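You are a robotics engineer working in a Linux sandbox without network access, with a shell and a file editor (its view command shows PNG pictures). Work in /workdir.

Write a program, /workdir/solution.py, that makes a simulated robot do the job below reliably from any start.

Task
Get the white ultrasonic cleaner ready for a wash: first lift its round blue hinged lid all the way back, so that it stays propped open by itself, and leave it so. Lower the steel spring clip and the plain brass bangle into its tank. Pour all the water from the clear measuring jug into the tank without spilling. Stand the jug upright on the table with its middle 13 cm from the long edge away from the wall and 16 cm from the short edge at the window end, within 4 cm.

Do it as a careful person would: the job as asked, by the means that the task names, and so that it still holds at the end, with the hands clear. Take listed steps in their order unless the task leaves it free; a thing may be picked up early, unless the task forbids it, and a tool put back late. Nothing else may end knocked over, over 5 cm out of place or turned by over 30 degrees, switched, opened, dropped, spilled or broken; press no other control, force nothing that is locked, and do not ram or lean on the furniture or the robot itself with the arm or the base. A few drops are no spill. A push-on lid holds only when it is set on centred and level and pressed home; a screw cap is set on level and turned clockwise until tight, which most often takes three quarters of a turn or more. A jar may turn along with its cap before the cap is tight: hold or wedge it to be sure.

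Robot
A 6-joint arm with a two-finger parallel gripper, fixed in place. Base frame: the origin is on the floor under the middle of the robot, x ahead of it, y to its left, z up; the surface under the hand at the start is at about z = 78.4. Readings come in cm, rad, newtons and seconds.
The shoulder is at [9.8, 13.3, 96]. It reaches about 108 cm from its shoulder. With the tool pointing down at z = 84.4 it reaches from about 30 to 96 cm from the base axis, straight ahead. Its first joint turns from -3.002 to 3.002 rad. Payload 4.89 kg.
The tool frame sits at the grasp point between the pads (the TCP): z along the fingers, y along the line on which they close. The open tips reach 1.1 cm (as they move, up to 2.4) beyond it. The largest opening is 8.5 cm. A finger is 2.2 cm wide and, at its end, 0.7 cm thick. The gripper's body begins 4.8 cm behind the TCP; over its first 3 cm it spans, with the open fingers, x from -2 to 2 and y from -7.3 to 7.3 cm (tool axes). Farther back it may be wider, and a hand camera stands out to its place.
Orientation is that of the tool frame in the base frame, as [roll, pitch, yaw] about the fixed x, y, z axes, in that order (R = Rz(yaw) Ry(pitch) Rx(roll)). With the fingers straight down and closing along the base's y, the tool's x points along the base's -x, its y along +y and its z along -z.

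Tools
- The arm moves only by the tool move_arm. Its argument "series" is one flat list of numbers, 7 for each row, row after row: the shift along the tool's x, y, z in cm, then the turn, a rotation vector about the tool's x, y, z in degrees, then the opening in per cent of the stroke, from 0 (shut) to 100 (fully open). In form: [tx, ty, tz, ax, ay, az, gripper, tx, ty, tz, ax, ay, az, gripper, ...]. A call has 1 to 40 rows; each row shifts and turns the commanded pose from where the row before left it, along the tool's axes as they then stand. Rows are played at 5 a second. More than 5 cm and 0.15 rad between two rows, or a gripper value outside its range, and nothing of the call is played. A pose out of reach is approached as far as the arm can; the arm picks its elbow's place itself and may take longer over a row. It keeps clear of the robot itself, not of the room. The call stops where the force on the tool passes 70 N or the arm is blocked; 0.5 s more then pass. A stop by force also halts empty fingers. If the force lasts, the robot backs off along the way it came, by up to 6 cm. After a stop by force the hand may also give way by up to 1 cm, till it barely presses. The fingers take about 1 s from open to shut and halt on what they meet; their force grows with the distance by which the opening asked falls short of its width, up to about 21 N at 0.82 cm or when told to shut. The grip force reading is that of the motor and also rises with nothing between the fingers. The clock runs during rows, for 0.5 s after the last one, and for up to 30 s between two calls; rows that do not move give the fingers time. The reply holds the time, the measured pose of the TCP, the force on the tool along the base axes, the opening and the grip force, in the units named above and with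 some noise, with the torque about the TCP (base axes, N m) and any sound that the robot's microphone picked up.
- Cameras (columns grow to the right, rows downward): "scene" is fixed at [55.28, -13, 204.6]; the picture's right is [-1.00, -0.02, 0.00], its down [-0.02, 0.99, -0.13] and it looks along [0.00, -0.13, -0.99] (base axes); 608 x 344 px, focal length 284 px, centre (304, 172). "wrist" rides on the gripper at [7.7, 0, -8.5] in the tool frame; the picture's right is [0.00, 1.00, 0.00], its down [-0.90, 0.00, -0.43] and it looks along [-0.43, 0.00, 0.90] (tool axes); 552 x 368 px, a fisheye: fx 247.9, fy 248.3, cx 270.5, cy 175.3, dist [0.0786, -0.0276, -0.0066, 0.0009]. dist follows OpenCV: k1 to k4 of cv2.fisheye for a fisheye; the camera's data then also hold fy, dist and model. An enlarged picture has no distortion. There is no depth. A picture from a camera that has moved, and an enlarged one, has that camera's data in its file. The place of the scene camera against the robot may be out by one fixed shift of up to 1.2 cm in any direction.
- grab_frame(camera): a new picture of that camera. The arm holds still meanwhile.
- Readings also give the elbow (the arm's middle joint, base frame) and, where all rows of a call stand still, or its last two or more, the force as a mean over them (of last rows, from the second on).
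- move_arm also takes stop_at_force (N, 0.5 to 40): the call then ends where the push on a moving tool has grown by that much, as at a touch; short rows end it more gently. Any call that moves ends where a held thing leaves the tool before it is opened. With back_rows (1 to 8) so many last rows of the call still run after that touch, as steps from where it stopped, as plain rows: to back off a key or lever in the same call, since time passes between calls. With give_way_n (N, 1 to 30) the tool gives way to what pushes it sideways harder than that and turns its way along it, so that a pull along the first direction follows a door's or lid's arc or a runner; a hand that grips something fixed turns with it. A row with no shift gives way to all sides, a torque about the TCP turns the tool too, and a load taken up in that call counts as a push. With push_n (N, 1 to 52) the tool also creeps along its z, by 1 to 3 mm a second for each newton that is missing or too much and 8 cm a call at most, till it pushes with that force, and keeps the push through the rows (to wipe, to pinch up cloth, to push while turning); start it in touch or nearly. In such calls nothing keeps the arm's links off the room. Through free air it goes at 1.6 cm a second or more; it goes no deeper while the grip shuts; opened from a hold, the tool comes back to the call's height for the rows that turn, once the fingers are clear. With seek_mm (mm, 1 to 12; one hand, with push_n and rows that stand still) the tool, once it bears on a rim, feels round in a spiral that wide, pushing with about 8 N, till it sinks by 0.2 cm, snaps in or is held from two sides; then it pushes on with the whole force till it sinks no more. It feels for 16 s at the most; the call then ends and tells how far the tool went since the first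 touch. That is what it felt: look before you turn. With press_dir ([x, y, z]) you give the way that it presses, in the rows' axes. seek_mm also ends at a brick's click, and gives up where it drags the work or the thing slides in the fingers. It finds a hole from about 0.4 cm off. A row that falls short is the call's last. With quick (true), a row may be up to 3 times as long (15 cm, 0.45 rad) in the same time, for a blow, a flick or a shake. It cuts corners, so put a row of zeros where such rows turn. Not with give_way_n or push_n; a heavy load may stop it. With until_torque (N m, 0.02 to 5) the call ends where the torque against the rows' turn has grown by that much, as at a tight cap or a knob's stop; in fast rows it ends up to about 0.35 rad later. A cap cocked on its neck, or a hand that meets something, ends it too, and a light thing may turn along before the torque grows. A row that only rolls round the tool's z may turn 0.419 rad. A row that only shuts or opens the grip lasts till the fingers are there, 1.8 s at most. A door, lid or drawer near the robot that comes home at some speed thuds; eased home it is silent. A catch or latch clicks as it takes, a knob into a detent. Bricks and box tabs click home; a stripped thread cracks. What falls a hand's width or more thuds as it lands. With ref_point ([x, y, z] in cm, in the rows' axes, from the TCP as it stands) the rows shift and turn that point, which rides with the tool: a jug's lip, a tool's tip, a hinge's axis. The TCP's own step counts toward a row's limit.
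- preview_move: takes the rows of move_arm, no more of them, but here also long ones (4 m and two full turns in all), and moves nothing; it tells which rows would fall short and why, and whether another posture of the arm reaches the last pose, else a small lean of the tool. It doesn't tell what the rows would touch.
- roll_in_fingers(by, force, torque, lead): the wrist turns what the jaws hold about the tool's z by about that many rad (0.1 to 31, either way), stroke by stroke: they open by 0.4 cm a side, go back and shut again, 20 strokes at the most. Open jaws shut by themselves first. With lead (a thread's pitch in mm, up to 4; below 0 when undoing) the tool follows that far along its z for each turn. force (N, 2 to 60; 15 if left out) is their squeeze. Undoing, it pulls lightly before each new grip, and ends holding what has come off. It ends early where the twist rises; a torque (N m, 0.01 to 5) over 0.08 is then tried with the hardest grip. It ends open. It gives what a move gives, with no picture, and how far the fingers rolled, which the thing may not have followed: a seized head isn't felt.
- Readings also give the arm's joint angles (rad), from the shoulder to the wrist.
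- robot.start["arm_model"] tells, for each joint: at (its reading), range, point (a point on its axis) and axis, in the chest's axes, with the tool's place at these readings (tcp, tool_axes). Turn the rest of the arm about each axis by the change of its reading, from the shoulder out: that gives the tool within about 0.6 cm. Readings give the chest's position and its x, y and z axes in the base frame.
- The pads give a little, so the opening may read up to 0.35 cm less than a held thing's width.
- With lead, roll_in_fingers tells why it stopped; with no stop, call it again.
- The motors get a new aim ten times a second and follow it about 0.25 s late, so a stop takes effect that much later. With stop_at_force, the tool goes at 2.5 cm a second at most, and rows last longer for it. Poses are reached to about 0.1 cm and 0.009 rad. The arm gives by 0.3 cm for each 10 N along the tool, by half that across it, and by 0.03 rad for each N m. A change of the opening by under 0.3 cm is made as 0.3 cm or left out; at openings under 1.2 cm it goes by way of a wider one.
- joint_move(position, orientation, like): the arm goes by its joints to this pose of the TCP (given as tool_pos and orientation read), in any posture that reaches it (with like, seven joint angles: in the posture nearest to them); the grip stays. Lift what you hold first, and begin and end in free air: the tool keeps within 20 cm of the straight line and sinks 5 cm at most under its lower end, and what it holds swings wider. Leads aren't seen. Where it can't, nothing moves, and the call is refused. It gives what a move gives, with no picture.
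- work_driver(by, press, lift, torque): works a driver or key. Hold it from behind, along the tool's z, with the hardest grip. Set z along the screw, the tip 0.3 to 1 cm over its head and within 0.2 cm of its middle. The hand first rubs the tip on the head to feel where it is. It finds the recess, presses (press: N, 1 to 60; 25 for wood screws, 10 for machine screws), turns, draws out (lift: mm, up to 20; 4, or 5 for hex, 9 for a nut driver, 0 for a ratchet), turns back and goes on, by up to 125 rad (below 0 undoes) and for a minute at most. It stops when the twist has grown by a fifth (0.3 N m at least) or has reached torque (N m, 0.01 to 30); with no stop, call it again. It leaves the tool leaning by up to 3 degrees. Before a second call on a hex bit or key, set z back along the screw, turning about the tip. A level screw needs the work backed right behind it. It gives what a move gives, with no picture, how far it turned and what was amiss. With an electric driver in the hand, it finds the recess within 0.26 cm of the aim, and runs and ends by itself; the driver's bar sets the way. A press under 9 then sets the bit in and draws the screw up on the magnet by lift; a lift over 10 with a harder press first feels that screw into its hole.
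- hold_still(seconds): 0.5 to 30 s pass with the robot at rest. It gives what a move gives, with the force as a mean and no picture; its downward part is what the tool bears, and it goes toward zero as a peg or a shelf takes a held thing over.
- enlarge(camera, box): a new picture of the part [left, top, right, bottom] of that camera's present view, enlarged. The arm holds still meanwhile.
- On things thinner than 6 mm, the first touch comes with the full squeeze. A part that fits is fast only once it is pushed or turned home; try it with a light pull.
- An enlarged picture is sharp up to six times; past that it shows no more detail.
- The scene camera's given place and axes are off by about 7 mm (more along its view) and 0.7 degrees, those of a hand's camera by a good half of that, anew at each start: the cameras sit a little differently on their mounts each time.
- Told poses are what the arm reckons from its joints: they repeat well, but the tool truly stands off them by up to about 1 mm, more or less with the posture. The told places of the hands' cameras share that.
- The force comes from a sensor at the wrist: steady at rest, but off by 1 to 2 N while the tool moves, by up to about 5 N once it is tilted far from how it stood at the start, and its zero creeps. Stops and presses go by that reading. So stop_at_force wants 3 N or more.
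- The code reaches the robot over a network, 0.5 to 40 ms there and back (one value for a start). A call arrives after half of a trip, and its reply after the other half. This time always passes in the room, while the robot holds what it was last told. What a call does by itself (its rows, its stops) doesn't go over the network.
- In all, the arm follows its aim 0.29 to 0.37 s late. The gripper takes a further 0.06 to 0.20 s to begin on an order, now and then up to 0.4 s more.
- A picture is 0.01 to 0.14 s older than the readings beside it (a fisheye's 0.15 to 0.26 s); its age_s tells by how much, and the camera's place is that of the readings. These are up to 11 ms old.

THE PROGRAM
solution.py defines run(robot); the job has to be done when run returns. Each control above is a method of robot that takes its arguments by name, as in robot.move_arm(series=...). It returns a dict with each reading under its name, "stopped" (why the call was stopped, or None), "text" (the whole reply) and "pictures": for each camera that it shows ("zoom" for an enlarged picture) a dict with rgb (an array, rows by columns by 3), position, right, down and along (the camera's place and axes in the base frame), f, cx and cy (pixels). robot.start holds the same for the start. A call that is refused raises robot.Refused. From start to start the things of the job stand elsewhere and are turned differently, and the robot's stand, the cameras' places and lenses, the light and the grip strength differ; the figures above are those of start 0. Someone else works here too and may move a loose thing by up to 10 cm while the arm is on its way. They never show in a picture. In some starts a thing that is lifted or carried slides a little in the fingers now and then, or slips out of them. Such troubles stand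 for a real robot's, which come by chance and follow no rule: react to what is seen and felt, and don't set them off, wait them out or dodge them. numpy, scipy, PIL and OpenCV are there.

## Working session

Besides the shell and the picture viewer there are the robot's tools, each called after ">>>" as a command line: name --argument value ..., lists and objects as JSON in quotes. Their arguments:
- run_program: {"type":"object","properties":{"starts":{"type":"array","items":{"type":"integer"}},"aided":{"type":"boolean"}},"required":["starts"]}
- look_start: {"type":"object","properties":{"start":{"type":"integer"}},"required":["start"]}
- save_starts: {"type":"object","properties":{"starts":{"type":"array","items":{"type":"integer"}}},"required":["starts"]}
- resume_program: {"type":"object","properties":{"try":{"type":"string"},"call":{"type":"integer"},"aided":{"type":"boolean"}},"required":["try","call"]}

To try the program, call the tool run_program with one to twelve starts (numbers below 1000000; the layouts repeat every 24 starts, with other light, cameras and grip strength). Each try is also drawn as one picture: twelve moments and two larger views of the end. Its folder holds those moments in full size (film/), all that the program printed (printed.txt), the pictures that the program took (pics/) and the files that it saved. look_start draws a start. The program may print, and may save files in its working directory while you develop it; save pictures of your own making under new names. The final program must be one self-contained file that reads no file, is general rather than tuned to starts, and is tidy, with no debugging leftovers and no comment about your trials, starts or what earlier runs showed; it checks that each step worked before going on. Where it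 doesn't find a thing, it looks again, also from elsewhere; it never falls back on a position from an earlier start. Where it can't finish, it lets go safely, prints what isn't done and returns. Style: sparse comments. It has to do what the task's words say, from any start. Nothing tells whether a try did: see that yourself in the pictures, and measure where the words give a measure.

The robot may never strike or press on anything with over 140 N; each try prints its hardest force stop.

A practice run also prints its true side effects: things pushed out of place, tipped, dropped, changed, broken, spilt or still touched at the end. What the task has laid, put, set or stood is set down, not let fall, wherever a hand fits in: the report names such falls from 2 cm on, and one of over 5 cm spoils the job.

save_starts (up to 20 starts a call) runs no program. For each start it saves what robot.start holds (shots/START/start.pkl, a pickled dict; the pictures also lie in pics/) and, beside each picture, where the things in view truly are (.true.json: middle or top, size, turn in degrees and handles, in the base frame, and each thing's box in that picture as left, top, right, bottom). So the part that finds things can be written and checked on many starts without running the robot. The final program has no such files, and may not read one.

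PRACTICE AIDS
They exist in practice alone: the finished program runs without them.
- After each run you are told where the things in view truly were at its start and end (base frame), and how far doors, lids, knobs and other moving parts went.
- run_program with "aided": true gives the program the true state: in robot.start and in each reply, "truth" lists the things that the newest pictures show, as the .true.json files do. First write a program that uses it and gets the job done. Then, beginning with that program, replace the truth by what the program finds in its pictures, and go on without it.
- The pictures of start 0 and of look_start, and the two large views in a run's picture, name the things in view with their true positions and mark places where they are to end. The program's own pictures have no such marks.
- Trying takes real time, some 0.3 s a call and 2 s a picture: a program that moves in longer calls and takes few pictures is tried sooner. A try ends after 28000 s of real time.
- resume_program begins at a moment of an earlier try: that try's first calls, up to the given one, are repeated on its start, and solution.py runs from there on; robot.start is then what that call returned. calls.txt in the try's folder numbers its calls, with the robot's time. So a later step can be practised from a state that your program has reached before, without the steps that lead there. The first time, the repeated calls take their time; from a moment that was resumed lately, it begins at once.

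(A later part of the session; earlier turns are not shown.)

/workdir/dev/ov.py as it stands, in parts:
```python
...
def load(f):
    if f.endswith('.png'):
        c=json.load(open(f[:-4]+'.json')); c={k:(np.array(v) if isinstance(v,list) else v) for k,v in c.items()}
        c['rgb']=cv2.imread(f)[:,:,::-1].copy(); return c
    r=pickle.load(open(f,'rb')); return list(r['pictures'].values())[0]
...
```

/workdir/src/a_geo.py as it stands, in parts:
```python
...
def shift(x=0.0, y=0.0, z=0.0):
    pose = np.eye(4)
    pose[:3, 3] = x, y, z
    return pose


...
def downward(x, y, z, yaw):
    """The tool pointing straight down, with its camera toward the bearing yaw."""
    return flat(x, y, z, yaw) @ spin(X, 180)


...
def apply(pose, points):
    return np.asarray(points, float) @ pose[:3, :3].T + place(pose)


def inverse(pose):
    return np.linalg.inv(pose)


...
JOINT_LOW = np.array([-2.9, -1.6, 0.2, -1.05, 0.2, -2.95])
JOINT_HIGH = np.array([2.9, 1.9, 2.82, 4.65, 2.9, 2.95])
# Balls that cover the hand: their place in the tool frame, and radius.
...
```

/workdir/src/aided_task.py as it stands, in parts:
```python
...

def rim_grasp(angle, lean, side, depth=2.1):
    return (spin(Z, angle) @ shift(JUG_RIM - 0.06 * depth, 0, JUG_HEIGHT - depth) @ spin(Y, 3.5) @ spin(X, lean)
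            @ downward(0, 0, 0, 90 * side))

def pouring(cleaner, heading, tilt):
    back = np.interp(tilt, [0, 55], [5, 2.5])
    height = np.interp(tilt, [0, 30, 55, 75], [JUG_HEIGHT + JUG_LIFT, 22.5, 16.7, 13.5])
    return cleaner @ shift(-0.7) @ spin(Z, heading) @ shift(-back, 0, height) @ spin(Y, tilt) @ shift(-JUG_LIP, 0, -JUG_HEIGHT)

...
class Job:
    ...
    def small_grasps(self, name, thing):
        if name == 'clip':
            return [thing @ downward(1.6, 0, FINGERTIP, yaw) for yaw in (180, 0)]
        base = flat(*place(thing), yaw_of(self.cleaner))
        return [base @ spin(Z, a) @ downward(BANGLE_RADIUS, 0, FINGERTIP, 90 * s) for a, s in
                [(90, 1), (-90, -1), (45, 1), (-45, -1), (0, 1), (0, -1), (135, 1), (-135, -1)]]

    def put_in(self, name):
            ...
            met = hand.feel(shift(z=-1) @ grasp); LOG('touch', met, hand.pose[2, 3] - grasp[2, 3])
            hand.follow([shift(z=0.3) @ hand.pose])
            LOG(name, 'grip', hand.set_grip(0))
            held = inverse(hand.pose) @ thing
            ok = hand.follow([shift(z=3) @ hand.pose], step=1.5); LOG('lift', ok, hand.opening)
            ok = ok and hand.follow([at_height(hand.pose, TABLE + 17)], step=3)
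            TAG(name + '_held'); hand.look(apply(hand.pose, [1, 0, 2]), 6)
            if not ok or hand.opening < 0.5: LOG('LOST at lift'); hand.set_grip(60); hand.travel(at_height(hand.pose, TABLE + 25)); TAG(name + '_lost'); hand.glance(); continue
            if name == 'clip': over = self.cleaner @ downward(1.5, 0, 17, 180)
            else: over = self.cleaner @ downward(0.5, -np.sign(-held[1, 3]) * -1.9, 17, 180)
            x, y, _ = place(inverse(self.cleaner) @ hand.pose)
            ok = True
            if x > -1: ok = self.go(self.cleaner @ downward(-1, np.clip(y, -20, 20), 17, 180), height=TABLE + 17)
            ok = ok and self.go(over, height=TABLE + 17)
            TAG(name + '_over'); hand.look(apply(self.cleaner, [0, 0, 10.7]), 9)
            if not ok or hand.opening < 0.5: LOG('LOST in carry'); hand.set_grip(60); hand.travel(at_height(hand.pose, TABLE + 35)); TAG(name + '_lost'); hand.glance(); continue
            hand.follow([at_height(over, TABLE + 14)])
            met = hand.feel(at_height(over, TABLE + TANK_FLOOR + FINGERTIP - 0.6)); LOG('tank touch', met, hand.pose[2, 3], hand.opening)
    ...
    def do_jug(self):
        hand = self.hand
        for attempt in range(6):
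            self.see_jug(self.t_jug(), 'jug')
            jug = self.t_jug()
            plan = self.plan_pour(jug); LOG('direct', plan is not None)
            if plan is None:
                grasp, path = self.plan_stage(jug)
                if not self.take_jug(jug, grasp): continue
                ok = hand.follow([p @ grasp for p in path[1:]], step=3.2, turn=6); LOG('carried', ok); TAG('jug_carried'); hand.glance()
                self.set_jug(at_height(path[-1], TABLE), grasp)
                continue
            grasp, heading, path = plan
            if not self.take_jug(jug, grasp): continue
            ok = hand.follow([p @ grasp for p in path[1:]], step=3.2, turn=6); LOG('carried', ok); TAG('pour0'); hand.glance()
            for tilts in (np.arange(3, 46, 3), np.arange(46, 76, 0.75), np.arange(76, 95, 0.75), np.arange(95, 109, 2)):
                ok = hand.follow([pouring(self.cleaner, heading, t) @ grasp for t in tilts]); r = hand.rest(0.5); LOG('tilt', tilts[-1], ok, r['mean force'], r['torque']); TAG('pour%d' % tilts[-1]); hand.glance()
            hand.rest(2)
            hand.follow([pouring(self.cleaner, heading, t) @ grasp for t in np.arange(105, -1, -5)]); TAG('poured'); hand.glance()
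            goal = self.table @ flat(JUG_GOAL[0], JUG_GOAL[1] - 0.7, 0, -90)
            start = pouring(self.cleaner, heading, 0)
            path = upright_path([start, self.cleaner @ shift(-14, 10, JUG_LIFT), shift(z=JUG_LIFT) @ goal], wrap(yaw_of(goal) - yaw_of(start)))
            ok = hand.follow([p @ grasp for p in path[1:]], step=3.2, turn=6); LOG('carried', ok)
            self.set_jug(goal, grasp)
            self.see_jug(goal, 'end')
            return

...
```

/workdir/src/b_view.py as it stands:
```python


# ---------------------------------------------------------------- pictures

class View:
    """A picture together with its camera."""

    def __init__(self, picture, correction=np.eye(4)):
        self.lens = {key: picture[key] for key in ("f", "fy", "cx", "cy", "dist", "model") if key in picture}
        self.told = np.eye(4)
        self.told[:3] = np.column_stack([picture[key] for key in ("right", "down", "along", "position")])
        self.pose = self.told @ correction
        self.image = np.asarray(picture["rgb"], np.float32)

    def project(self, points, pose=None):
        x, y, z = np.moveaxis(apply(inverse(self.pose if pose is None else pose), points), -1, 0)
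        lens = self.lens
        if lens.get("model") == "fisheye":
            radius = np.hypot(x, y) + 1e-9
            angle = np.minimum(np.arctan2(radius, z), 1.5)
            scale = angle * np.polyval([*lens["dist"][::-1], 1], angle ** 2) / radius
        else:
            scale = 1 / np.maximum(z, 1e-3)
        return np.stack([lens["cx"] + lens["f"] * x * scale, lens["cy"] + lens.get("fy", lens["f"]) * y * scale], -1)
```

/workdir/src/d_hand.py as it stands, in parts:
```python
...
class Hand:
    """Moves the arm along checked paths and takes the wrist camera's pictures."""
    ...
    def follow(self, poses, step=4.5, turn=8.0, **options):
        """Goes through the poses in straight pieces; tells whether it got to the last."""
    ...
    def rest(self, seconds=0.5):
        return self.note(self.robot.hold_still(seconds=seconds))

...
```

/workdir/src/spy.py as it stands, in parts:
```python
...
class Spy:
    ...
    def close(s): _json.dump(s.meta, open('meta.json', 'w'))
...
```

```bash
cd /workdir; grep -v hold_still runs/011_start8/log.txt | awk '/:bangle_hi/{f=1} f' | head -24 | cut -c1-220; for s in 1 2 3 4 5 6 7; do echo == $s; grep -E '^(lid force|jug lift|weight|jug grip|direct|stage|tank touch|touch|jug down)' runs/011_start$s/log.txt | tr '\n' ';'; echo; done; grep -v hold_still runs/011_start4/log.txt | awk '/:jug_pre/{f=1} f' | head -60 | cut -c1-170
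```

```text
  [100 grab_frame:bangle_hi t138.9 [25.84, -14.29, 94.32] op 3.00]
  [102 enlarge:bangle_hi t139.9 [25.84, -14.29, 94.31] op 3.00]
  [103 move_arm t141.4 [25.84, -14.34, 84.44] op 3.00]
  [105 enlarge:bangle_lo t142.4 [25.84, -14.36, 84.41] op 3.00]
  [106 move_arm t143.3 [25.76, -14.35, 82.98] op 3.00] out of reach, approached as far as the arm can=row 1 (row 1: the arm would meet the robot's body; short by 1.1 cm and 0.0 rad)
  [107 move_arm t144.1 [25.76, -14.34, 82.98] op 3.00] out of reach, approached as far as the arm can=row 1 (row 1: the arm would meet the robot's body; short by 0.4 cm and 0.0 rad)
touch False 2.58
  [108 move_arm t145.0 [25.75, -14.33, 83.28] op 3.00]
  [109 move_arm t146.5 [25.75, -14.32, 83.27] op 0.00]
bangle grip 0.0
  [110 move_arm t147.6 [25.76, -14.33, 86.25] op 0.00]
lift True 0.0
  [111 move_arm t148.9 [25.8, -14.21, 95.04] op 0.00]
  [113 enlarge:bangle_held t149.9 [25.8, -14.22, 95.05] op 0.00]
LOST at lift
  [114 move_arm t151.6 [25.8, -14.22, 95.05] op 5.08]
  [115 move_arm t153.2 [25.77, -14.22, 102.92] op 5.08]
  [117 grab_frame:bangle_lost t154.2 [25.77, -14.23, 102.92] op 5.08]
  [118 move_arm t155.5 [25.77, -14.23, 102.92] op 2.96]
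  [119 move_arm t157.2 [25.75, -14.4, 94.5] op 2.96]
  [121 grab_frame:bangle_hi t158.2 [25.75, -14.41, 94.51] op 2.96]
  [123 enlarge:bangle_hi t159.2 [25.75, -14.41, 94.51] op 2.96]
  [124 move_arm t160.6 [25.82, -14.32, 84.34] op 2.96]
  [126 enlarge:bangle_lo t161.6 [25.83, -14.32, 84.33] op 2.96]
== 1
lid force [2.69, -2.3, 5.12];touch True -0.25;tank touch True 85.01 2.24;touch True -0.04;tank touch True 87.31 0.99;direct True;jug grip False 0.68;jug lift True 0.68  [-0.3  -0.11 -3.27] [-0.09 -0.13 -0.01];jug down True 0.51;weight [ 0.1  -0.03  1.29];
== 2
lid force [-1.05, 1.82, 5.31];touch True -0.22;tank touch True 85.3 2.28;touch True -0.02;tank touch True 87.26 1.08;direct True;jug grip False 0.72;jug lift True 0.72  [-0.16  0.66 -2.82] [0.02 0.07 0.01];jug down True 0.35;weight [-0.32 -0.19  0.96];
== 3
lid force [-0.26, -0.93, 4.67];touch True -0.34;tank touch True 84.91 2.26;touch True -0.1;tank touch True 87.16 1.11;direct True;jug grip False 0.67;jug lift True 0.67  [ 0.04 -0.27 -3.66] [-0.14 -0.02  0.01];jug down True 0.59;weight [-0.81  0.11  0.77];
== 4
lid force [0.02, -0.75, 4.36];touch True -0.26;tank touch True 84.97 2.24;touch True -0.04;tank touch True 87.27 1.05;direct True;jug grip False 0.68;jug lift True 0.68  [ 0.91 -0.39 -3.04] [-0.02  0.22 -0.05];jug down True 1.17;weight [-0.07  0.53  1.05];
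== 5
lid force [-1.37, -3.66, 2.9];touch True -0.25;tank touch True 85.08 2.24;touch True -0.06;tank touch True 87.17 1.09;direct True;jug grip False 0.72;jug lift True 0.72  [-0.42  0.26 -3.48] [-0.18 -0.03 -0.01];jug down True 0.09;weight [ 0.45 -0.36  0.95];
== 6
lid force [-0.74, -1.09, 4.29];touch True -0.17;tank touch True 85.05 2.23;touch True 0.02;tank touch True 87.3 1.04;direct False;stage plan (90, -30, 1, 0, 0.6311048368107757);jug grip False 0.76;jug lift True 0.76  [-0.24 -0.16 -3.31] [ 0.15 -0.06 -0.05];jug down True 0.13;weight [ 0.17 -0.26  2.29];direct True;jug grip False 0.72;jug lift True 0.72  [-0.04 -0.06 -3.4 ] [-0.12  0.09 -0.03];jug down True 0.13;weight [0.21 0.03 1.24];
== 7
lid force [-1.82, 0.8, 3.71];touch True -0.25;tank touch True 85.08 2.28;touch True -0.06;tank touch True 87.35 1.16;direct True;jug grip False 0.68;jug lift True 0.68  [ 0.08  0.07 -3.41] [-0.19  0.06 -0.04];jug down True 0.49;weight [-0.44  0.25  1.  ];
  [141 grab_frame:jug_pre t191.4 [63.17, -58.52, 97.35] op 4.72]
  [142 move_arm t195.7 [63.07, -58.65, 90.24] op 4.72]
  [144 move_arm t198.9 [63.08, -58.65, 90.27] op 0.68]
        water jug [68.1, -55.9, 85.3] yaw 104.0 tilt 1 now None | in tool [3.8 5.2 4. ]
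jug grip False 0.68
  [146 grab_frame:jug_shut t199.9 [63.08, -58.64, 90.27] op 0.68]
  [147 move_arm t201.2 [63.1, -58.58, 92.26] op 0.68]
        water jug [68.0, -55.8, 87.2] yaw 104.0 tilt 1 now None | in tool [3.8 5.2 4. ]
jug lift True 0.68  [ 0.91 -0.39 -3.04] [-0.02  0.22 -0.05]
  [150 grab_frame:jug_held t203.8 [63.09, -58.59, 92.26] op 0.68]
  [151 move_arm t209.3 [56.35, -11.83, 103.78] op 0.57]
        water jug [62.0, -11.0, 98.3] yaw 86.0 tilt 4 now None | in tool [3.5 5.3 4.8]
carried True
        water jug [62.0, -11.0, 98.4] yaw 86.0 tilt 4 now None | in tool [3.4 5.3 4.7]
  [153 grab_frame:pour0 t210.3 [56.34, -11.84, 103.79] op 0.57]
  [154 move_arm t214.0 [56.43, -14.54, 100.67] op 0.57]
        water jug [62.1, -10.1, 97.4] yaw 84.0 tilt 40 now None | in tool [3.5 5.3 4.7]
tilt 45 True [-0.22, 0.63, -2.7] [-0.21, 0.13, 0.0]
  [157 grab_frame:pour45 t216.0 [56.43, -14.52, 100.67] op 0.57]
  [158 move_arm t224.7 [56.17, -17.62, 97.88] op 0.57]
        water jug [61.9, -12.1, 97.3] yaw 76.0 tilt 71 now None | in tool [3.5 5.4 4.7]
tilt 75.25 True [-0.6, 0.85, -1.51] [-0.38, 0.15, -0.06]
  [161 grab_frame:pour75 t226.8 [56.18, -17.62, 97.87] op 0.57]
  [162 move_arm t232.7 [56.51, -20.07, 98.97] op 0.57]
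        lid of the ult [72.8, -24.0, 97.2] yaw None tilt None now 102.0 | in tool [-2.7 16.5 -2. ]
        water jug [62.2, -14.7, 100.0] yaw 25.0 tilt 87 now None | in tool [3.2 5.4 4.8]
        water jug [62.2, -14.7, 99.9] yaw 24.0 tilt 87 now None | in tool [3.1 5.3 4.8]
tilt 94.75 True [-0.65, 1.22, 0.2] [-0.41, 0.09, -0.16]
        water jug [62.2, -14.7, 99.9] yaw 25.0 tilt 87 now None | in tool [3.1 5.3 4.8]
  [165 grab_frame:pour94 t234.7 [56.52, -20.03, 98.95] op 0.57]
  [166 move_arm t236.8 [56.43, -21.64, 98.9] op 0.57]
        water jug [62.2, -16.6, 101.0] yaw -60.0 tilt 100 now None | in tool [3.2 5.4 4.9]
tilt 107 True [-1.03, 0.73, 0.43] [-0.45, 0.08, -0.17]
  [169 grab_frame:pour107 t238.8 [56.43, -21.62, 98.9] op 0.57]
  [171 move_arm t246.4 [56.32, -11.86, 103.82] op 0.57]
        water jug [62.0, -11.4, 98.4] yaw 84.0 tilt 8 now None | in tool [3.1 5.4 4.8]
        water jug [62.0, -11.3, 98.4] yaw 84.0 tilt 7 now None | in tool [3.2 5.4 4.8]
  [173 grab_frame:poured t247.5 [56.33, -11.87, 103.82] op 0.57]
  [174 move_arm t252.0 [27.23, -49.68, 103.68] op 0.49]
        water jug [33.1, -49.7, 98.1] yaw 82.0 tilt 14 now None | in tool [2.7 5.5 5.3]
carried True
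  [175 move_arm t253.7 [27.23, -49.68, 92.84] op 0.43]
        water jug [33.1, -50.2, 87.3] yaw 79.0 tilt 17 now None | in tool [2.3 5.5 5.4]
  [177 grab_frame:jug_down t254.7 [27.22, -49.67, 92.84] op 0.43]
  [179 move_arm t257.9 [27.22, -49.69, 91.47] op 0.43] stopped: stopped in row 6: the force on the tool changed by as much as was asked; the commanded pose now lies on th
        water jug [33.1, -50.2, 85.9] yaw 79.0 tilt 17 now None | in tool [2.3 5.5 5.5]
jug down True 1.17
  [180 move_arm t259.4 [27.22, -49.69, 91.47] op 4.29]
        water jug [31.8, -52.1, 85.2] yaw 52.0 tilt 0 now None | in tool [1.  4.2 6.9]
  [181 move_arm t260.6 [27.22, -49.67, 98.44] op 4.29]
weight [-0.07  0.53  1.05]
  [183 move_arm t263.6 [27.18, -49.67, 98.45] op 8.48]
  [184 move_arm t267.1 [31.29, -46.59, 112.0] op 8.48]
  [186 grab_frame:end0 t268.1 [31.28, -46.6, 112.0] op 8.48]
  [188 enlarge:end0 t269.2 [31.28, -46.6, 112.01] op 8.48]
  [189 move_arm t272.1 [36.36, -38.32, 109.26] op 8.48]
  [191 enlarge:end1 t273.1 [36.34, -38.33, 109.26] op 8.48]
  [192 move_arm t278.0 [21.67, -46.33, 109.4] op 8.48]
  [194 enlarge:end2 t279.0 [21.68, -46.33, 109.41] op 8.48]
```

```bash
cd /workdir && cat > dev/held.py <<'E'
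import sys,re
for d in sys.argv[1:]:
    print('==',d); cur=None; last={}; out=[]
    for l in open(d+'/log.txt'):
        m=re.match(r'  \[(\d+) (\S+) t([\d.]+) \[.*?\] op ([\d.-]+)\](.*)',l)
        if m:
            cur=m.groups()
            if cur[4].strip() and 'changed by as much' not in cur[4]: print('   ',cur[0],cur[1],cur[4][:200])
            continue
        m=re.match(r'        (spring clip|brass bangle|water jug) \[(.*?)\] yaw (\S+) tilt (\S+) now None \| in tool \[(.*?)\]',l)
        if m:
            p=[float(x) for x in m[5].split()]; k=m[1]; w=[float(x) for x in m[2].split(',')]
            near=sum(x*x for x in p)<100
            if near and (k not in last or max(abs(a-b) for a,b in zip(p,last[k]))>0.25):
                print('   ',cur[0],'t'+cur[2],'op',cur[3],k,p,'tilt',m[4],'z',w[2]); last[k]=p
            elif not near and cur[0]!='0' and k+'w' in last and max(abs(a-b) for a,b in zip(w,last[k+'w']))>1: print('    FAR MOVE',cur[:3],k,last[k+'w'],w,p)
            last[k+'w']=w
E
python dev/held.py runs/011_start[1-7]
```

```text
== runs/011_start1
    80 t107.3 op 2.24 spring clip [2.0, 0.3, 2.2] tilt 1 z 81.8
    109 t142.7 op 1.03 brass bangle [0.1, -2.8, 2.3] tilt 0 z 78.4
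    120 t156.5 op 2.09 brass bangle [0.0, -2.6, 3.8] tilt 13 z 83.6
    144 t189.8 op 0.68 water jug [3.9, 5.2, 4.1] tilt 1 z 85.3
    151 t200.4 op 0.55 water jug [3.5, 5.2, 4.6] tilt 3 z 98.4
    180 t249.9 op 4.29 water jug [3.4, 5.2, 4.9] tilt 0 z 85.2
== runs/011_start2
    84 t116.2 op 2.25 spring clip [1.8, 0.3, 2.4] tilt 3 z 92.5
    91 t127.5 op 3.60 spring clip [1.7, 0.3, 2.7] tilt 1 z 82.8
    109 t147.7 op 1.08 brass bangle [-0.1, -3.0, 2.3] tilt 0 z 78.4
    120 t161.4 op 2.13 brass bangle [-0.3, -2.7, 3.7] tilt 13 z 83.6
    144 t200.6 op 0.72 water jug [3.8, 5.2, 4.1] tilt 1 z 85.3
    171 t248.2 op 0.63 water jug [3.5, 5.2, 4.3] tilt 3 z 98.7
    179 t260.2 op 0.60 water jug [3.2, 5.3, 4.5] tilt 6 z 85.5
    180 t261.7 op 4.29 water jug [2.7, 4.9, 5.1] tilt 0 z 85.2
== runs/011_start3
    79 t110.0 op 2.33 spring clip [2.0, 0.3, 2.1] tilt 1 z 78.8
    109 t149.4 op 1.11 brass bangle [0.0, -3.0, 2.2] tilt 0 z 78.4
    120 t163.5 op 2.11 brass bangle [-0.2, -2.8, 3.7] tilt 13 z 83.6
    144 t198.8 op 0.67 water jug [3.8, 5.1, 4.1] tilt 1 z 85.3
    151 t209.2 op 0.59 water jug [3.6, 5.3, 4.5] tilt 1 z 98.5
    171 t246.4 op 0.55 water jug [3.3, 5.3, 4.7] tilt 5 z 98.4
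    180 t259.6 op 4.29 water jug [2.8, 5.1, 5.3] tilt 0 z 85.2
== runs/011_start4
    79 t110.7 op 2.24 spring clip [2.0, 0.3, 2.1] tilt 1 z 78.8
    109 t149.0 op 1.05 brass bangle [-0.1, -2.9, 2.3] tilt 0 z 78.4
    120 t163.2 op 2.13 brass bangle [-0.2, -2.7, 3.8] tilt 13 z 83.6
    144 t198.9 op 0.68 water jug [3.8, 5.2, 4.0] tilt 1 z 85.3
    151 t209.3 op 0.57 water jug [3.5, 5.3, 4.8] tilt 4 z 98.3
    162 t232.7 op 0.57 water jug [3.2, 5.4, 4.8] tilt 87 z 100.0
    174 t252.0 op 0.49 water jug [2.7, 5.5, 5.3] tilt 14 z 98.1
    175 t253.7 op 0.43 water jug [2.3, 5.5, 5.4] tilt 17 z 87.3
    180 t259.4 op 4.29 water jug [1.0, 4.2, 6.9] tilt 0 z 85.2
== runs/011_start5
    80 t110.6 op 2.32 spring clip [1.8, 0.4, 2.2] tilt 1 z 81.8
    91 t127.0 op 3.60 spring clip [1.6, 0.3, 2.5] tilt 1 z 82.8
    109 t148.1 op 1.15 brass bangle [-0.1, -2.9, 2.3] tilt 0 z 78.4
    118 t160.6 op 1.09 spring clip [0.7, -1.6, 4.4] tilt 1 z 82.8
    120 t162.7 op 2.08 brass bangle [-0.3, -2.8, 3.7] tilt 13 z 83.6
    144 t198.2 op 0.72 water jug [3.8, 5.2, 4.1] tilt 0 z 85.3
== runs/011_start6
    79 t107.8 op 2.32 spring clip [1.9, 0.3, 2.3] tilt 1 z 78.8
    109 t144.6 op 1.08 brass bangle [0.1, -2.8, 2.3] tilt 0 z 78.4
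    120 t158.3 op 2.16 brass bangle [0.1, -2.7, 3.8] tilt 13 z 83.7
    144 t192.2 op 0.76 water jug [4.1, -5.0, 3.9] tilt 1 z 85.3
    180 t246.3 op 0.72 water jug [3.9, 5.1, 4.0] tilt 1 z 85.3
== runs/011_start7
    79 t106.7 op 2.28 spring clip [1.9, 0.3, 2.2] tilt 1 z 78.8
    109 t143.5 op 1.16 brass bangle [0.0, -2.9, 2.3] tilt 0 z 78.4
    120 t156.5 op 2.16 brass bangle [-0.2, -2.7, 3.9] tilt 13 z 83.6
    144 t190.8 op 0.68 water jug [3.8, 5.1, 4.1] tilt 1 z 85.3
    151 t201.0 op 0.60 water jug [3.5, 5.2, 4.5] tilt 2 z 98.5
    180 t250.8 op 4.28 water jug [3.4, 5.1, 4.9] tilt 0 z 85.2
```

```bash
cd /workdir && cat > dev/x1.py <<'E'

def run(robot):
    r=Spy(robot); robot.start['pictures']=r.grab_frame(camera='wrist')['pictures']
    h=Hand(r); h.grip=0
    def rep(t):
        h.rest(0.5); J=r.T['water jug']; print(t,'t',r.state['t'],h.opening,np.round(apply(inverse(h.pose),J['centre']),1),J['tilt'],J['yaw'])
    rep('start')
    p0=h.pose
    for k in range(3): h.rest(5); rep('still')
    h.follow([shift(z=12)@p0],step=1); rep('slow up')
    for k in range(2): h.rest(5); rep('still')
    a=h.pose; b=shift(-25,15,0)@a
    for k in range(2):
        h.follow([b],step=1); rep('slow'); h.follow([a],step=1); rep('slow')
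    for k in range(2):
        h.follow([b],step=3.2); rep('fast'); h.follow([a],step=3.2); rep('fast')
    r.close()
E
cat src/a_geo.py src/b_view.py src/d_hand.py src/spy.py dev/x1.py > solution.py; sed -n 148,152p runs/011_start4/calls.txt | cut -c1-200
```

```text
148 202.7 s hold_still
149 203.8 s hold_still
150 203.8 s grab_frame
151 209.3 s move_arm
152 210.3 s hold_still
```

>>> resume_program --try "runs/011_start4" --call 149 --aided true

```text
start 4: the program ran to its end; ended at 287 s after 30 calls; force stops 0; side effects: jug is still touched; picture: runs/012_start4/film.png
truly, at the start (base frame, cm): lid of the ultrasonic cleaner middle [62.9, -24.0, 89.0], turned to -0.0 degrees (shut 0.0, open 102.0); ultrasonic cleaner middle [61.6, -24.0, 83.3], turned -90.0 degrees; brass bangle middle [28.0, -30.5, 78.4], turned 5.0 degrees; water jug middle [68.4, -55.8, 85.2], turned 104.0 degrees; work table middle [62.5, 25.0, 39.0], turned -90.0 degrees
truly, at the end (base frame, cm): lid of the ultrasonic cleaner middle [72.7, -24.0, 97.2], turned to 101.9 degrees (shut 0.0, open 102.0); ultrasonic cleaner middle [61.6, -24.0, 83.3], turned -90.0 degrees; water jug middle [69.0, -58.0, 98.1], turned 93.0 degrees; work table middle [62.5, 25.0, 39.0], turned -90.0 degrees; lid middle [51.5, -48.5, 87.4], turned -90.0 degrees; weighing cup middle [51.5, -58.0, 81.8], turned -90.0 degrees; jar of turquoise glass beads middle [51.5, -48.5, 82.9], turned -90.0 degrees; lid middle [51.5, -39.0, 87.4], turned -90.0 degrees; jar of wooden beads middle [51.5, -39.0, 82.9], turned -90.0 degrees; desk lamp middle [93.5, -47.1, 100.8], turned 180.0 degrees; desk lamp switch middle [88.8, -54.3, 80.2], slid to -0.0 (shut 0.0, open 0.2)
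truly, parts that move: lid of the ultrasonic cleaner turns from 0 (shut) to 102 (open) degrees: -0 at the start, -0 to 101.9 on the way, 101.9 at the end; jaw of the spring clip turns from 0 (shut) to 32 (open) degrees: -0 at the start, -0 to -0 on the way, -0 at the end; desk lamp switch slides from 0 (shut) to 2 (open) mm: -0 at the start, -0 to -0 on the way, -0 at the end
start t 204.8 0.68 [3.8 5.2 4. ] 1 104.0
still t 211.3 0.68 [3.8 5.2 4. ] 1 104.0
still t 217.9 0.68 [3.8 5.2 4. ] 1 104.0
still t 224.4 0.68 [3.8 5.2 4. ] 1 104.0
slow up t 228.5 0.57 [3.4 5.3 4.7] 5 100.0
still t 235.1 0.57 [3.4 5.3 4.7] 5 100.0
still t 241.6 0.57 [3.4 5.3 4.7] 5 100.0
slow t 249.3 0.57 [3.4 5.3 4.7] 5 100.0
slow t 257.0 0.57 [3.4 5.3 4.7] 5 100.0
slow t 264.7 0.57 [3.4 5.3 5.2] 7 99.0
slow t 272.4 0.57 [3.4 5.3 5.2] 7 99.0
fast t 276.1 0.49 [3.  5.4 5.7] 13 96.0
fast t 279.8 0.49 [2.9 5.4 5.7] 13 97.0
fast t 283.5 0.43 [2.6 5.5 6. ] 16 95.0
fast t 287.2 0.41 [2.2 5.5 6.2] 20 93.0
```

```bash
cd /workdir && cat > dev/data.py <<'E'
import json,glob,os,sys
import numpy as np, cv2
np.set_printoptions(precision=2,suppress=True,linewidth=200)
def meta(d): return json.load(open(f'/workdir/runs/{d}/meta.json'))
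def picture(d,m,kind=None):
    f=f"/workdir/runs/{d}/pics/{m['n']:03d}_{kind or m['kind'][0]}"
    c=json.load(open(f+'.json')); c={k:(np.array(v) if isinstance(v,list) else v) for k,v in c.items()}
    c['rgb']=cv2.imread(f+'.png')[:,:,::-1].copy(); return c
def tagged(d,tag,kind=None): return [m for m in meta(d) if m['tag']==tag and (kind is None or m['kind'][0]==kind)]
def save(ims,f='/workdir/pics/a.png',cols=3,width=1800):
    ims=[np.clip(i,0,255).astype(np.uint8) for i in ims]; ims=[np.dstack([i]*3) if i.ndim==2 else i for i in ims]
    h=max(i.shape[0] for i in ims); w=max(i.shape[1] for i in ims); rows=(len(ims)+cols-1)//cols
    W=np.zeros((h*rows,w*cols,3),np.uint8)
    for k,i in enumerate(ims): W[h*(k//cols):h*(k//cols)+i.shape[0],w*(k%cols):w*(k%cols)+i.shape[1]]=i
    if W.shape[1]>width: W=cv2.resize(W,(width,W.shape[0]*width//W.shape[1]),interpolation=cv2.INTER_AREA)
    cv2.imwrite(f,W[:,:,::-1])
E
python - <<'E'
exec(open('/workdir/dev/data.py').read())
d='011_start4'
ims=[picture(d,tagged(d,t)[0])['rgb'] for t in ('jug_pre','jug_held','pour0','pour45','pour75','pour94','pour107','poured','jug_down')]
save(ims)
print({k:v for k,v in picture(d,tagged(d,'pour0')[0]).items() if k!='rgb'})
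E
```

```text
Traceback (most recent call last):
  File "<stdin>", line 3, in <module>
  File "<string>", line 7, in picture
FileNotFoundError: [Errno 2] No such file or directory: '/workdir/runs/011_start4/pics/141_wrist.json'
```

View /workdir/pics/a.png

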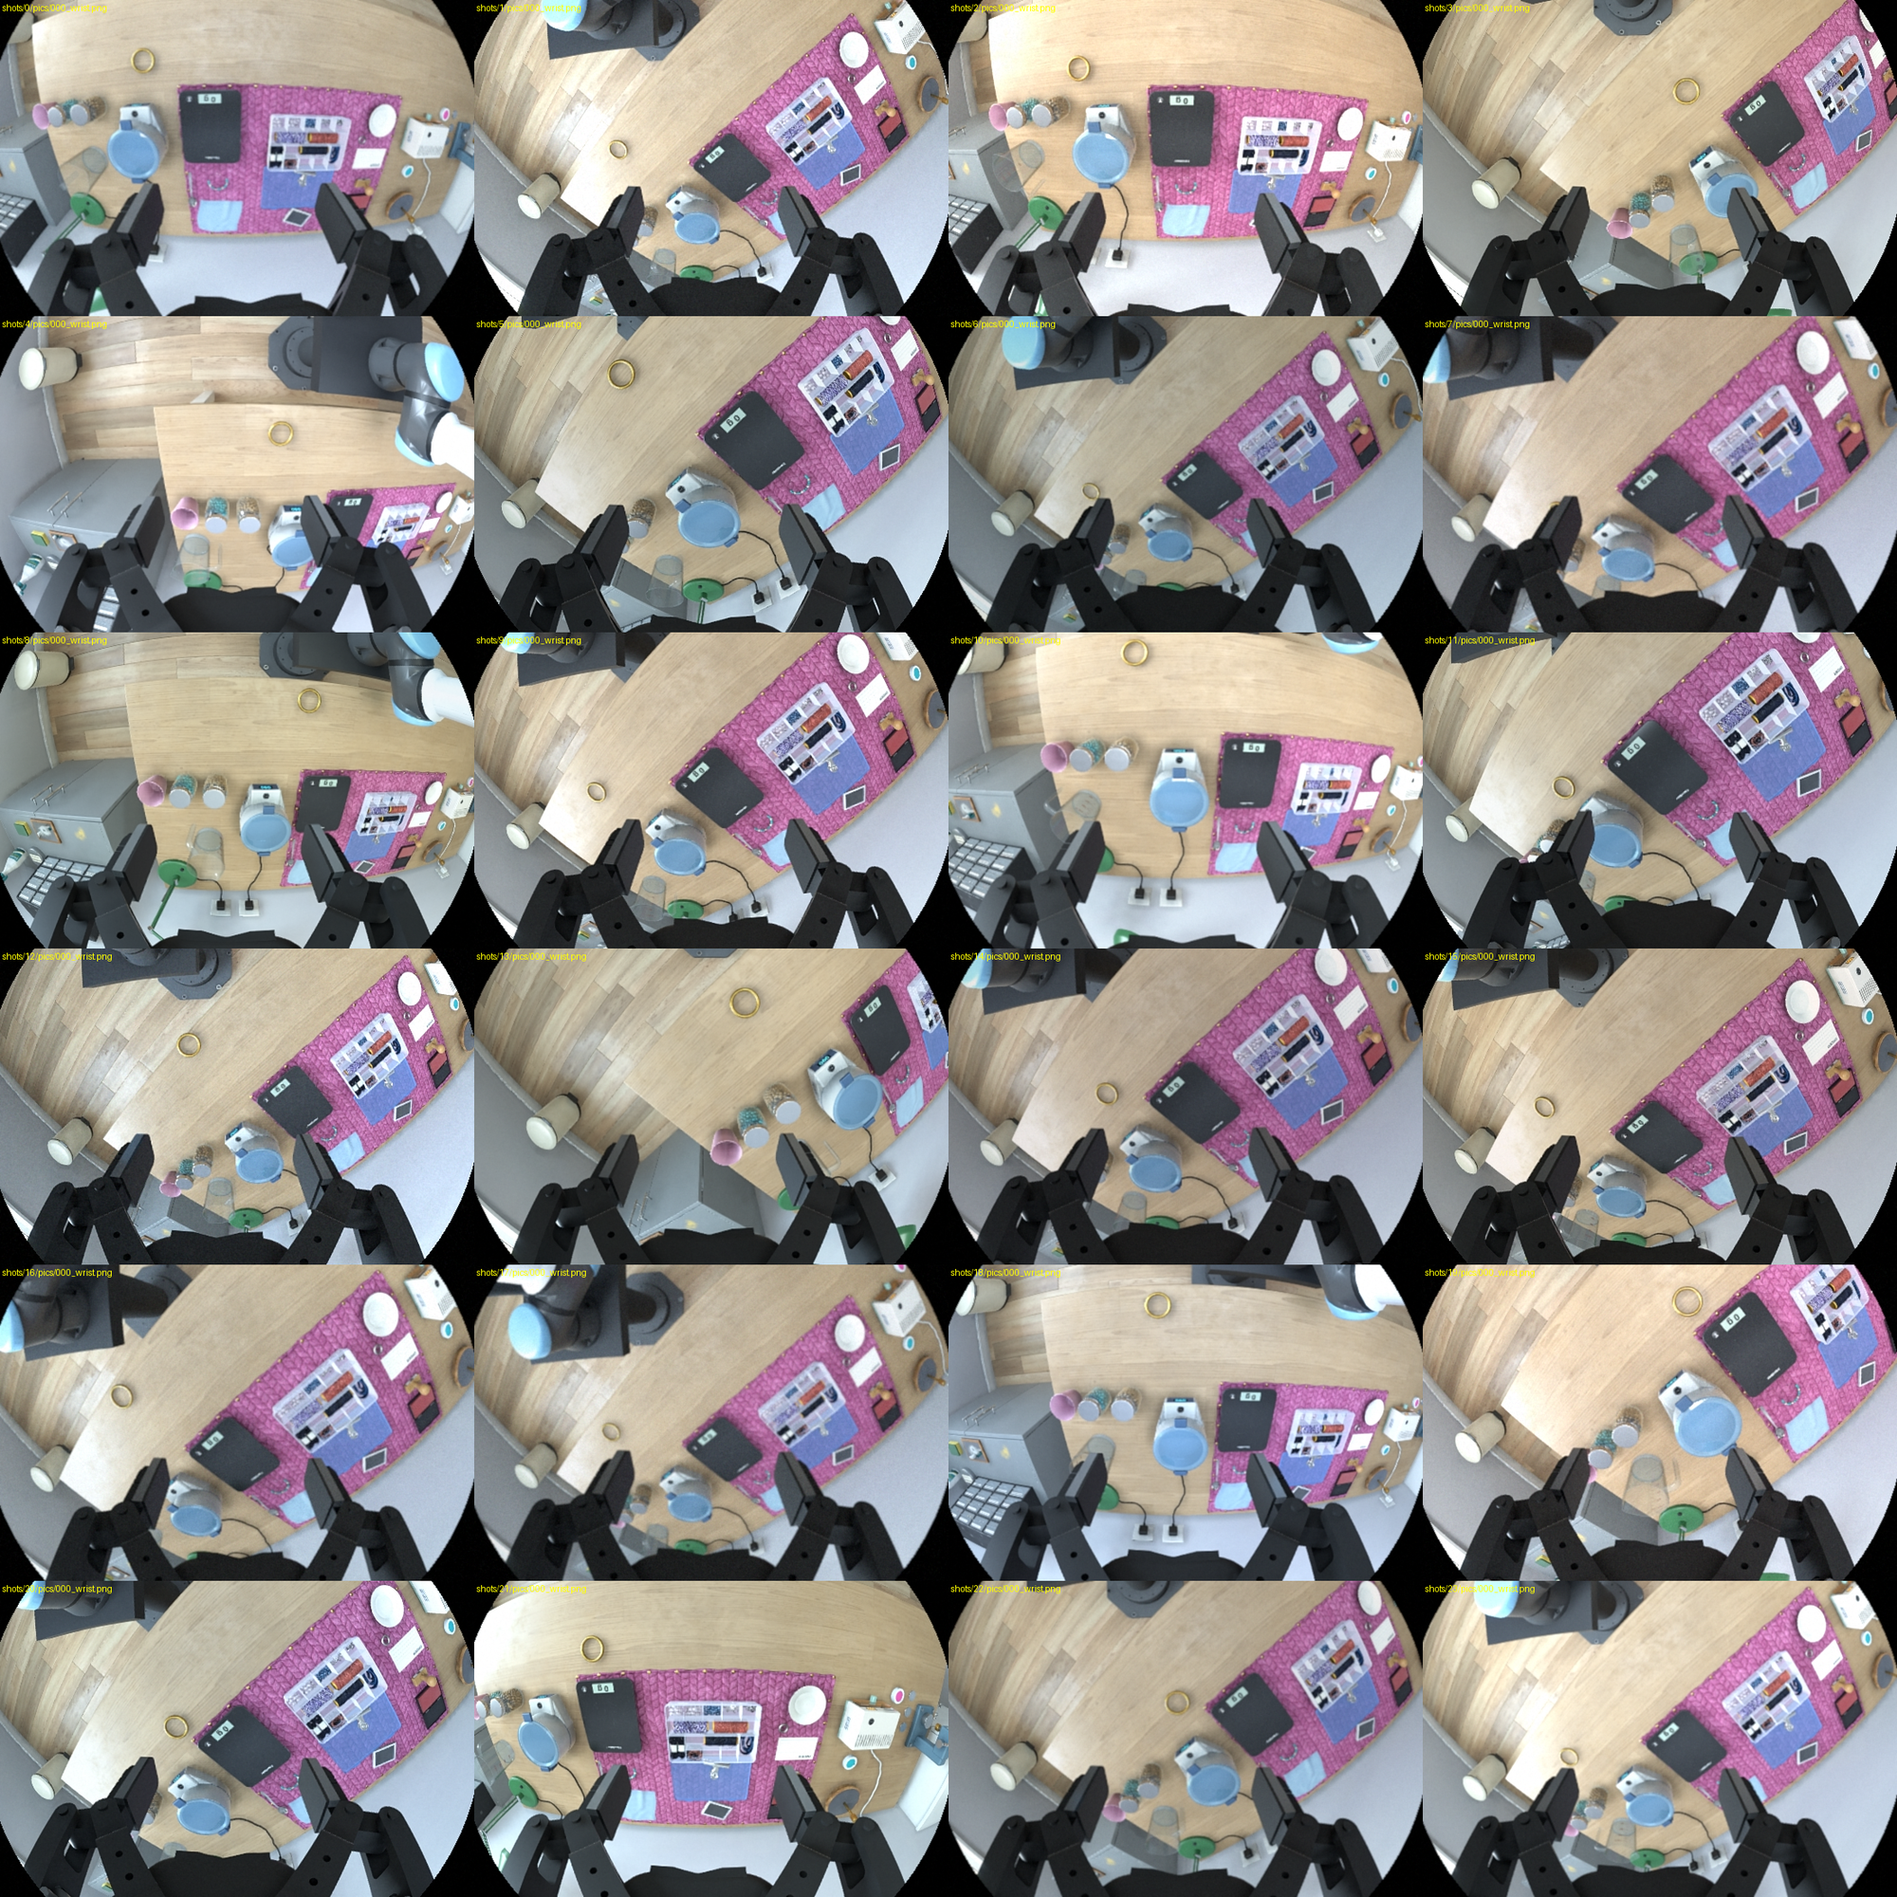

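```bash
cd /workdir && ls runs/011_start4/pics | tr '\n' ' '; python -c "
import json
print([(m['n'],m['tag']) for m in json.load(open('runs/011_start4/meta.json'))])"
```

```text
000_scene.json 000_scene.png 000_wrist.json 000_wrist.png 003_wrist.json 003_wrist.png 006_zoom.json 006_zoom.png 009_zoom.json 009_zoom.png 013_zoom.json 013_zoom.png 017_zoom.json 017_zoom.png 020_zoom.json 020_zoom.png 024_zoom.json 024_zoom.png 028_wrist.json 028_wrist.png 030_zoom.json 030_zoom.png 032_zoom.json 032_zoom.png 036_wrist.json 036_wrist.png 038_zoom.json 038_zoom.png 040_zoom.json 040_zoom.png 044_wrist.json 044_wrist.png 046_zoom.json 046_zoom.png 048_zoom.json 048_zoom.png 052_wrist.json 052_wrist.png 054_zoom.json 054_zoom.png 056_zoom.json 056_zoom.png 061_zoom.json 061_zoom.png 074_zoom.json 074_zoom.png 079_zoom.json 079_zoom.png 084_wrist.json 084_wrist.png 086_zoom.json 086_zoom.png 089_zoom.json 089_zoom.png 099_zoom.json 099_zoom.png 104_zoom.json 104_zoom.png 115_zoom.json 115_zoom.png 119_wrist.json 119_wrist.png 121_zoom.json 121_zoom.png 125_zoom.json 125_zoom.png 134_zoom.json 134_zoom.png 137_zoom.json 137_zoom.png 147_zoom.json 147_zoom.png 152_wrist.json 152_wrist.png 154_zoom.json 154_zoom.png 157_zoom.json 157_zoom.png 161_zoom.json 161_zoom.png 165_wrist.json 165_wrist.png 171_wrist.json 171_wrist.png 175_wrist.json 175_wrist.png 179_wrist.json 179_wrist.png 183_wrist.json 183_wrist.png 188_wrist.json 188_wrist.png 192_wrist.json 192_wrist.png 197_wrist.json 197_wrist.png 201_wrist.json 201_wrist.png 206_wrist.json 206_wrist.png 216_wrist.json 216_wrist.png 218_zoom.json 218_zoom.png 221_zoom.json 221_zoom.png 224_zoom.json 224_zoom.png [(0, ''), (3, 'lid0'), (5, 'lid0'), (8, 'lid1'), (11, 'lid2'), (14, 'lid3'), (17, 'lid4'), (20, 'lid5'), (23, 'survey0'),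 (25, 'survey0'), (27, 'survey0'), (30, 'survey1'), (32, 'survey1'), (34, 'survey1'), (37, 'survey2'), (39, 'survey2'), (41, 'survey2'), (44, 'survey3'), (46, 'survey3'), (48, 'survey3'), (52, 'tab'), (62, 'open'), (66, 'tank'), (70, 'clip_hi'), (72, 'clip_hi'), (75, 'clip_lo'), (83, 'clip_held'), (87, 'clip_over'), (96, 'clip_in'), (100, 'bangle_hi'), (102, 'bangle_hi'), (105, 'bangle_lo'), (113, 'bangle_held'), (116, 'bangle_over'), (125, 'bangle_in'), (129, 'jug0'), (131, 'jug0'), (134, 'jug1'), (137, 'jug2'), (141, 'jug_pre'), (146, 'jug_shut'), (150, 'jug_held'), (153, 'pour0'), (157, 'pour45'), (161, 'pour75'), (165, 'pour94'), (169, 'pour107'), (173, 'poured'), (177, 'jug_down'), (186, 'end0'), (188, 'end0'), (191, 'end1'), (194, 'end2')]
```

```bash
cd /workdir && python - <<'E'
s=open('dev/data.py').read()
s=s.replace("""def meta(d): return json.load(open(f'/workdir/runs/{d}/meta.json'))""","""import functools
@functools.cache
def meta(d):
    M=json.load(open(f'/workdir/runs/{d}/meta.json')); ns=sorted({int(os.path.basename(f).split('_')[0]) for f in glob.glob(f'/workdir/runs/{d}/pics/*.png')})
    for m,n in zip(M,ns): m['n']=n
    return M[:len(ns)]""")
s=s.replace("""def save(ims,f='/workdir/pics/a.png',cols=3,width=1800):""","""def save(ims,f='/workdir/pics/a.png',cols=3,width=1500):""")
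open('dev/data.py','w').write(s)
exec(s)
d='011_start4'
os.remove('pics/a.png')
ims=[picture(d,tagged(d,t)[0])['rgb'] for t in ('jug_pre','jug_held','pour0','pour45','pour75','pour94','pour107','poured','jug_down')]
save(ims,width=1700)
print({k:v for k,v in picture(d,tagged(d,'pour0')[0]).items() if k!='rgb'})
E
```

```text
{'position': array([ 56.01,  -1.08, 107.59]), 'right': array([1.  , 0.  , 0.06]), 'down': array([-0.05, -0.6 ,  0.8 ]), 'along': array([ 0.04, -0.8 , -0.59]), 'f': 247.9, 'cx': 270.5, 'cy': 175.3, 'fy': 248.3, 'dist': array([ 0.08, -0.03, -0.01,  0.  ]), 'model': 'fisheye', 'age_s': 0.156}
```

View /workdir/pics/a.png

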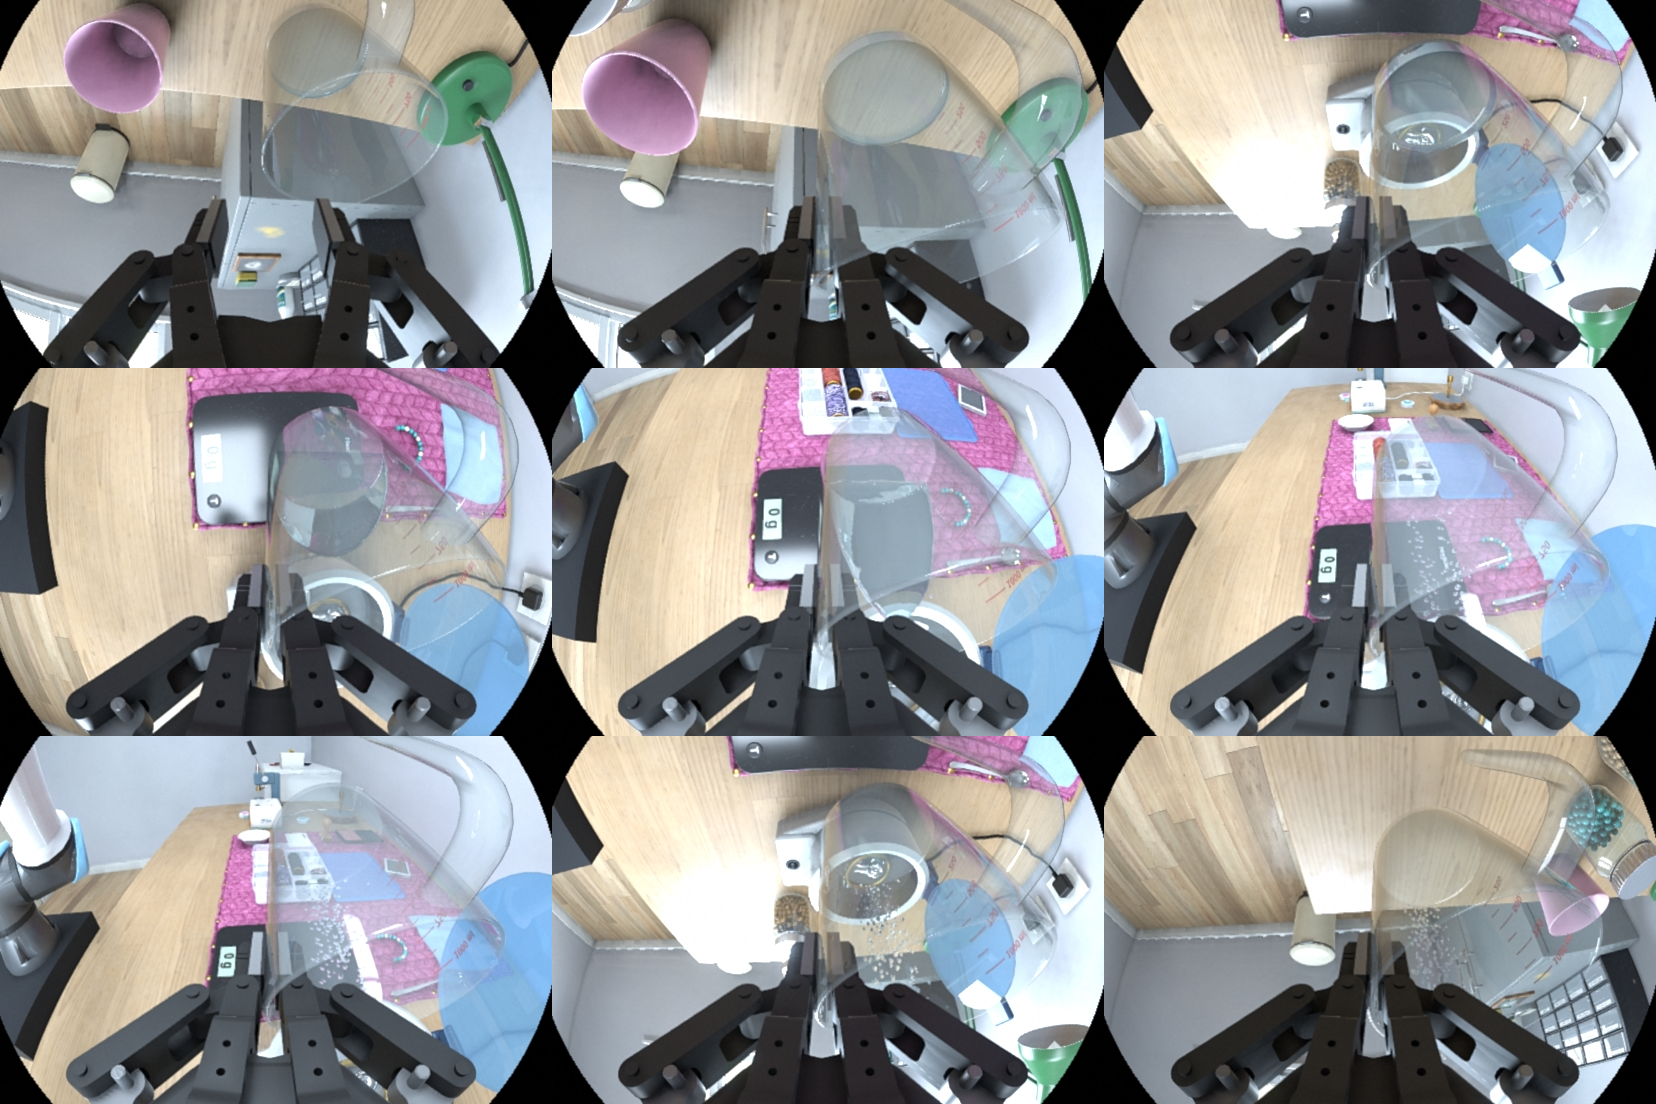

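```bash
cd /workdir && sed -i 's/JOINT_HIGH = np.array(\[2.9, 1.9, 2.82,/JOINT_HIGH = np.array([2.9, 1.9, 2.73,/' src/a_geo.py && python - <<'E'
s=open('src/aided_task.py').read()
s=s.replace("depth=2.1","depth=2.8")
s=s.replace("[(90, 1), (-90, -1), (45, 1), (-45, -1), (0, 1), (0, -1), (135, 1), (-135, -1)]","[(90, 1), (60, 1), (120, 1), (30, 1), (0, 1), (-30, 1), (-60, 1)]")
s=s.replace("downward(1.5, 0, 17, 180)","downward(1.7, -0.5, 17, 180)").replace("downward(0.5, -np.sign(-held[1, 3]) * -1.9, 17, 180)","downward(0.6, 2.1, 17, 180)")
s=s.replace("np.arange(95, 109, 2)","np.arange(95, 117, 2)").replace("np.arange(105, -1, -5)","np.arange(110, -1, -5)").replace("[5, 2.5]","[5, 2.0]")
open('src/aided_task.py','w').write(s)
E
cat src/a_geo.py src/b_view.py src/d_hand.py src/spy.py src/aided_task.py > solution.py
```

```text
(no output)
```

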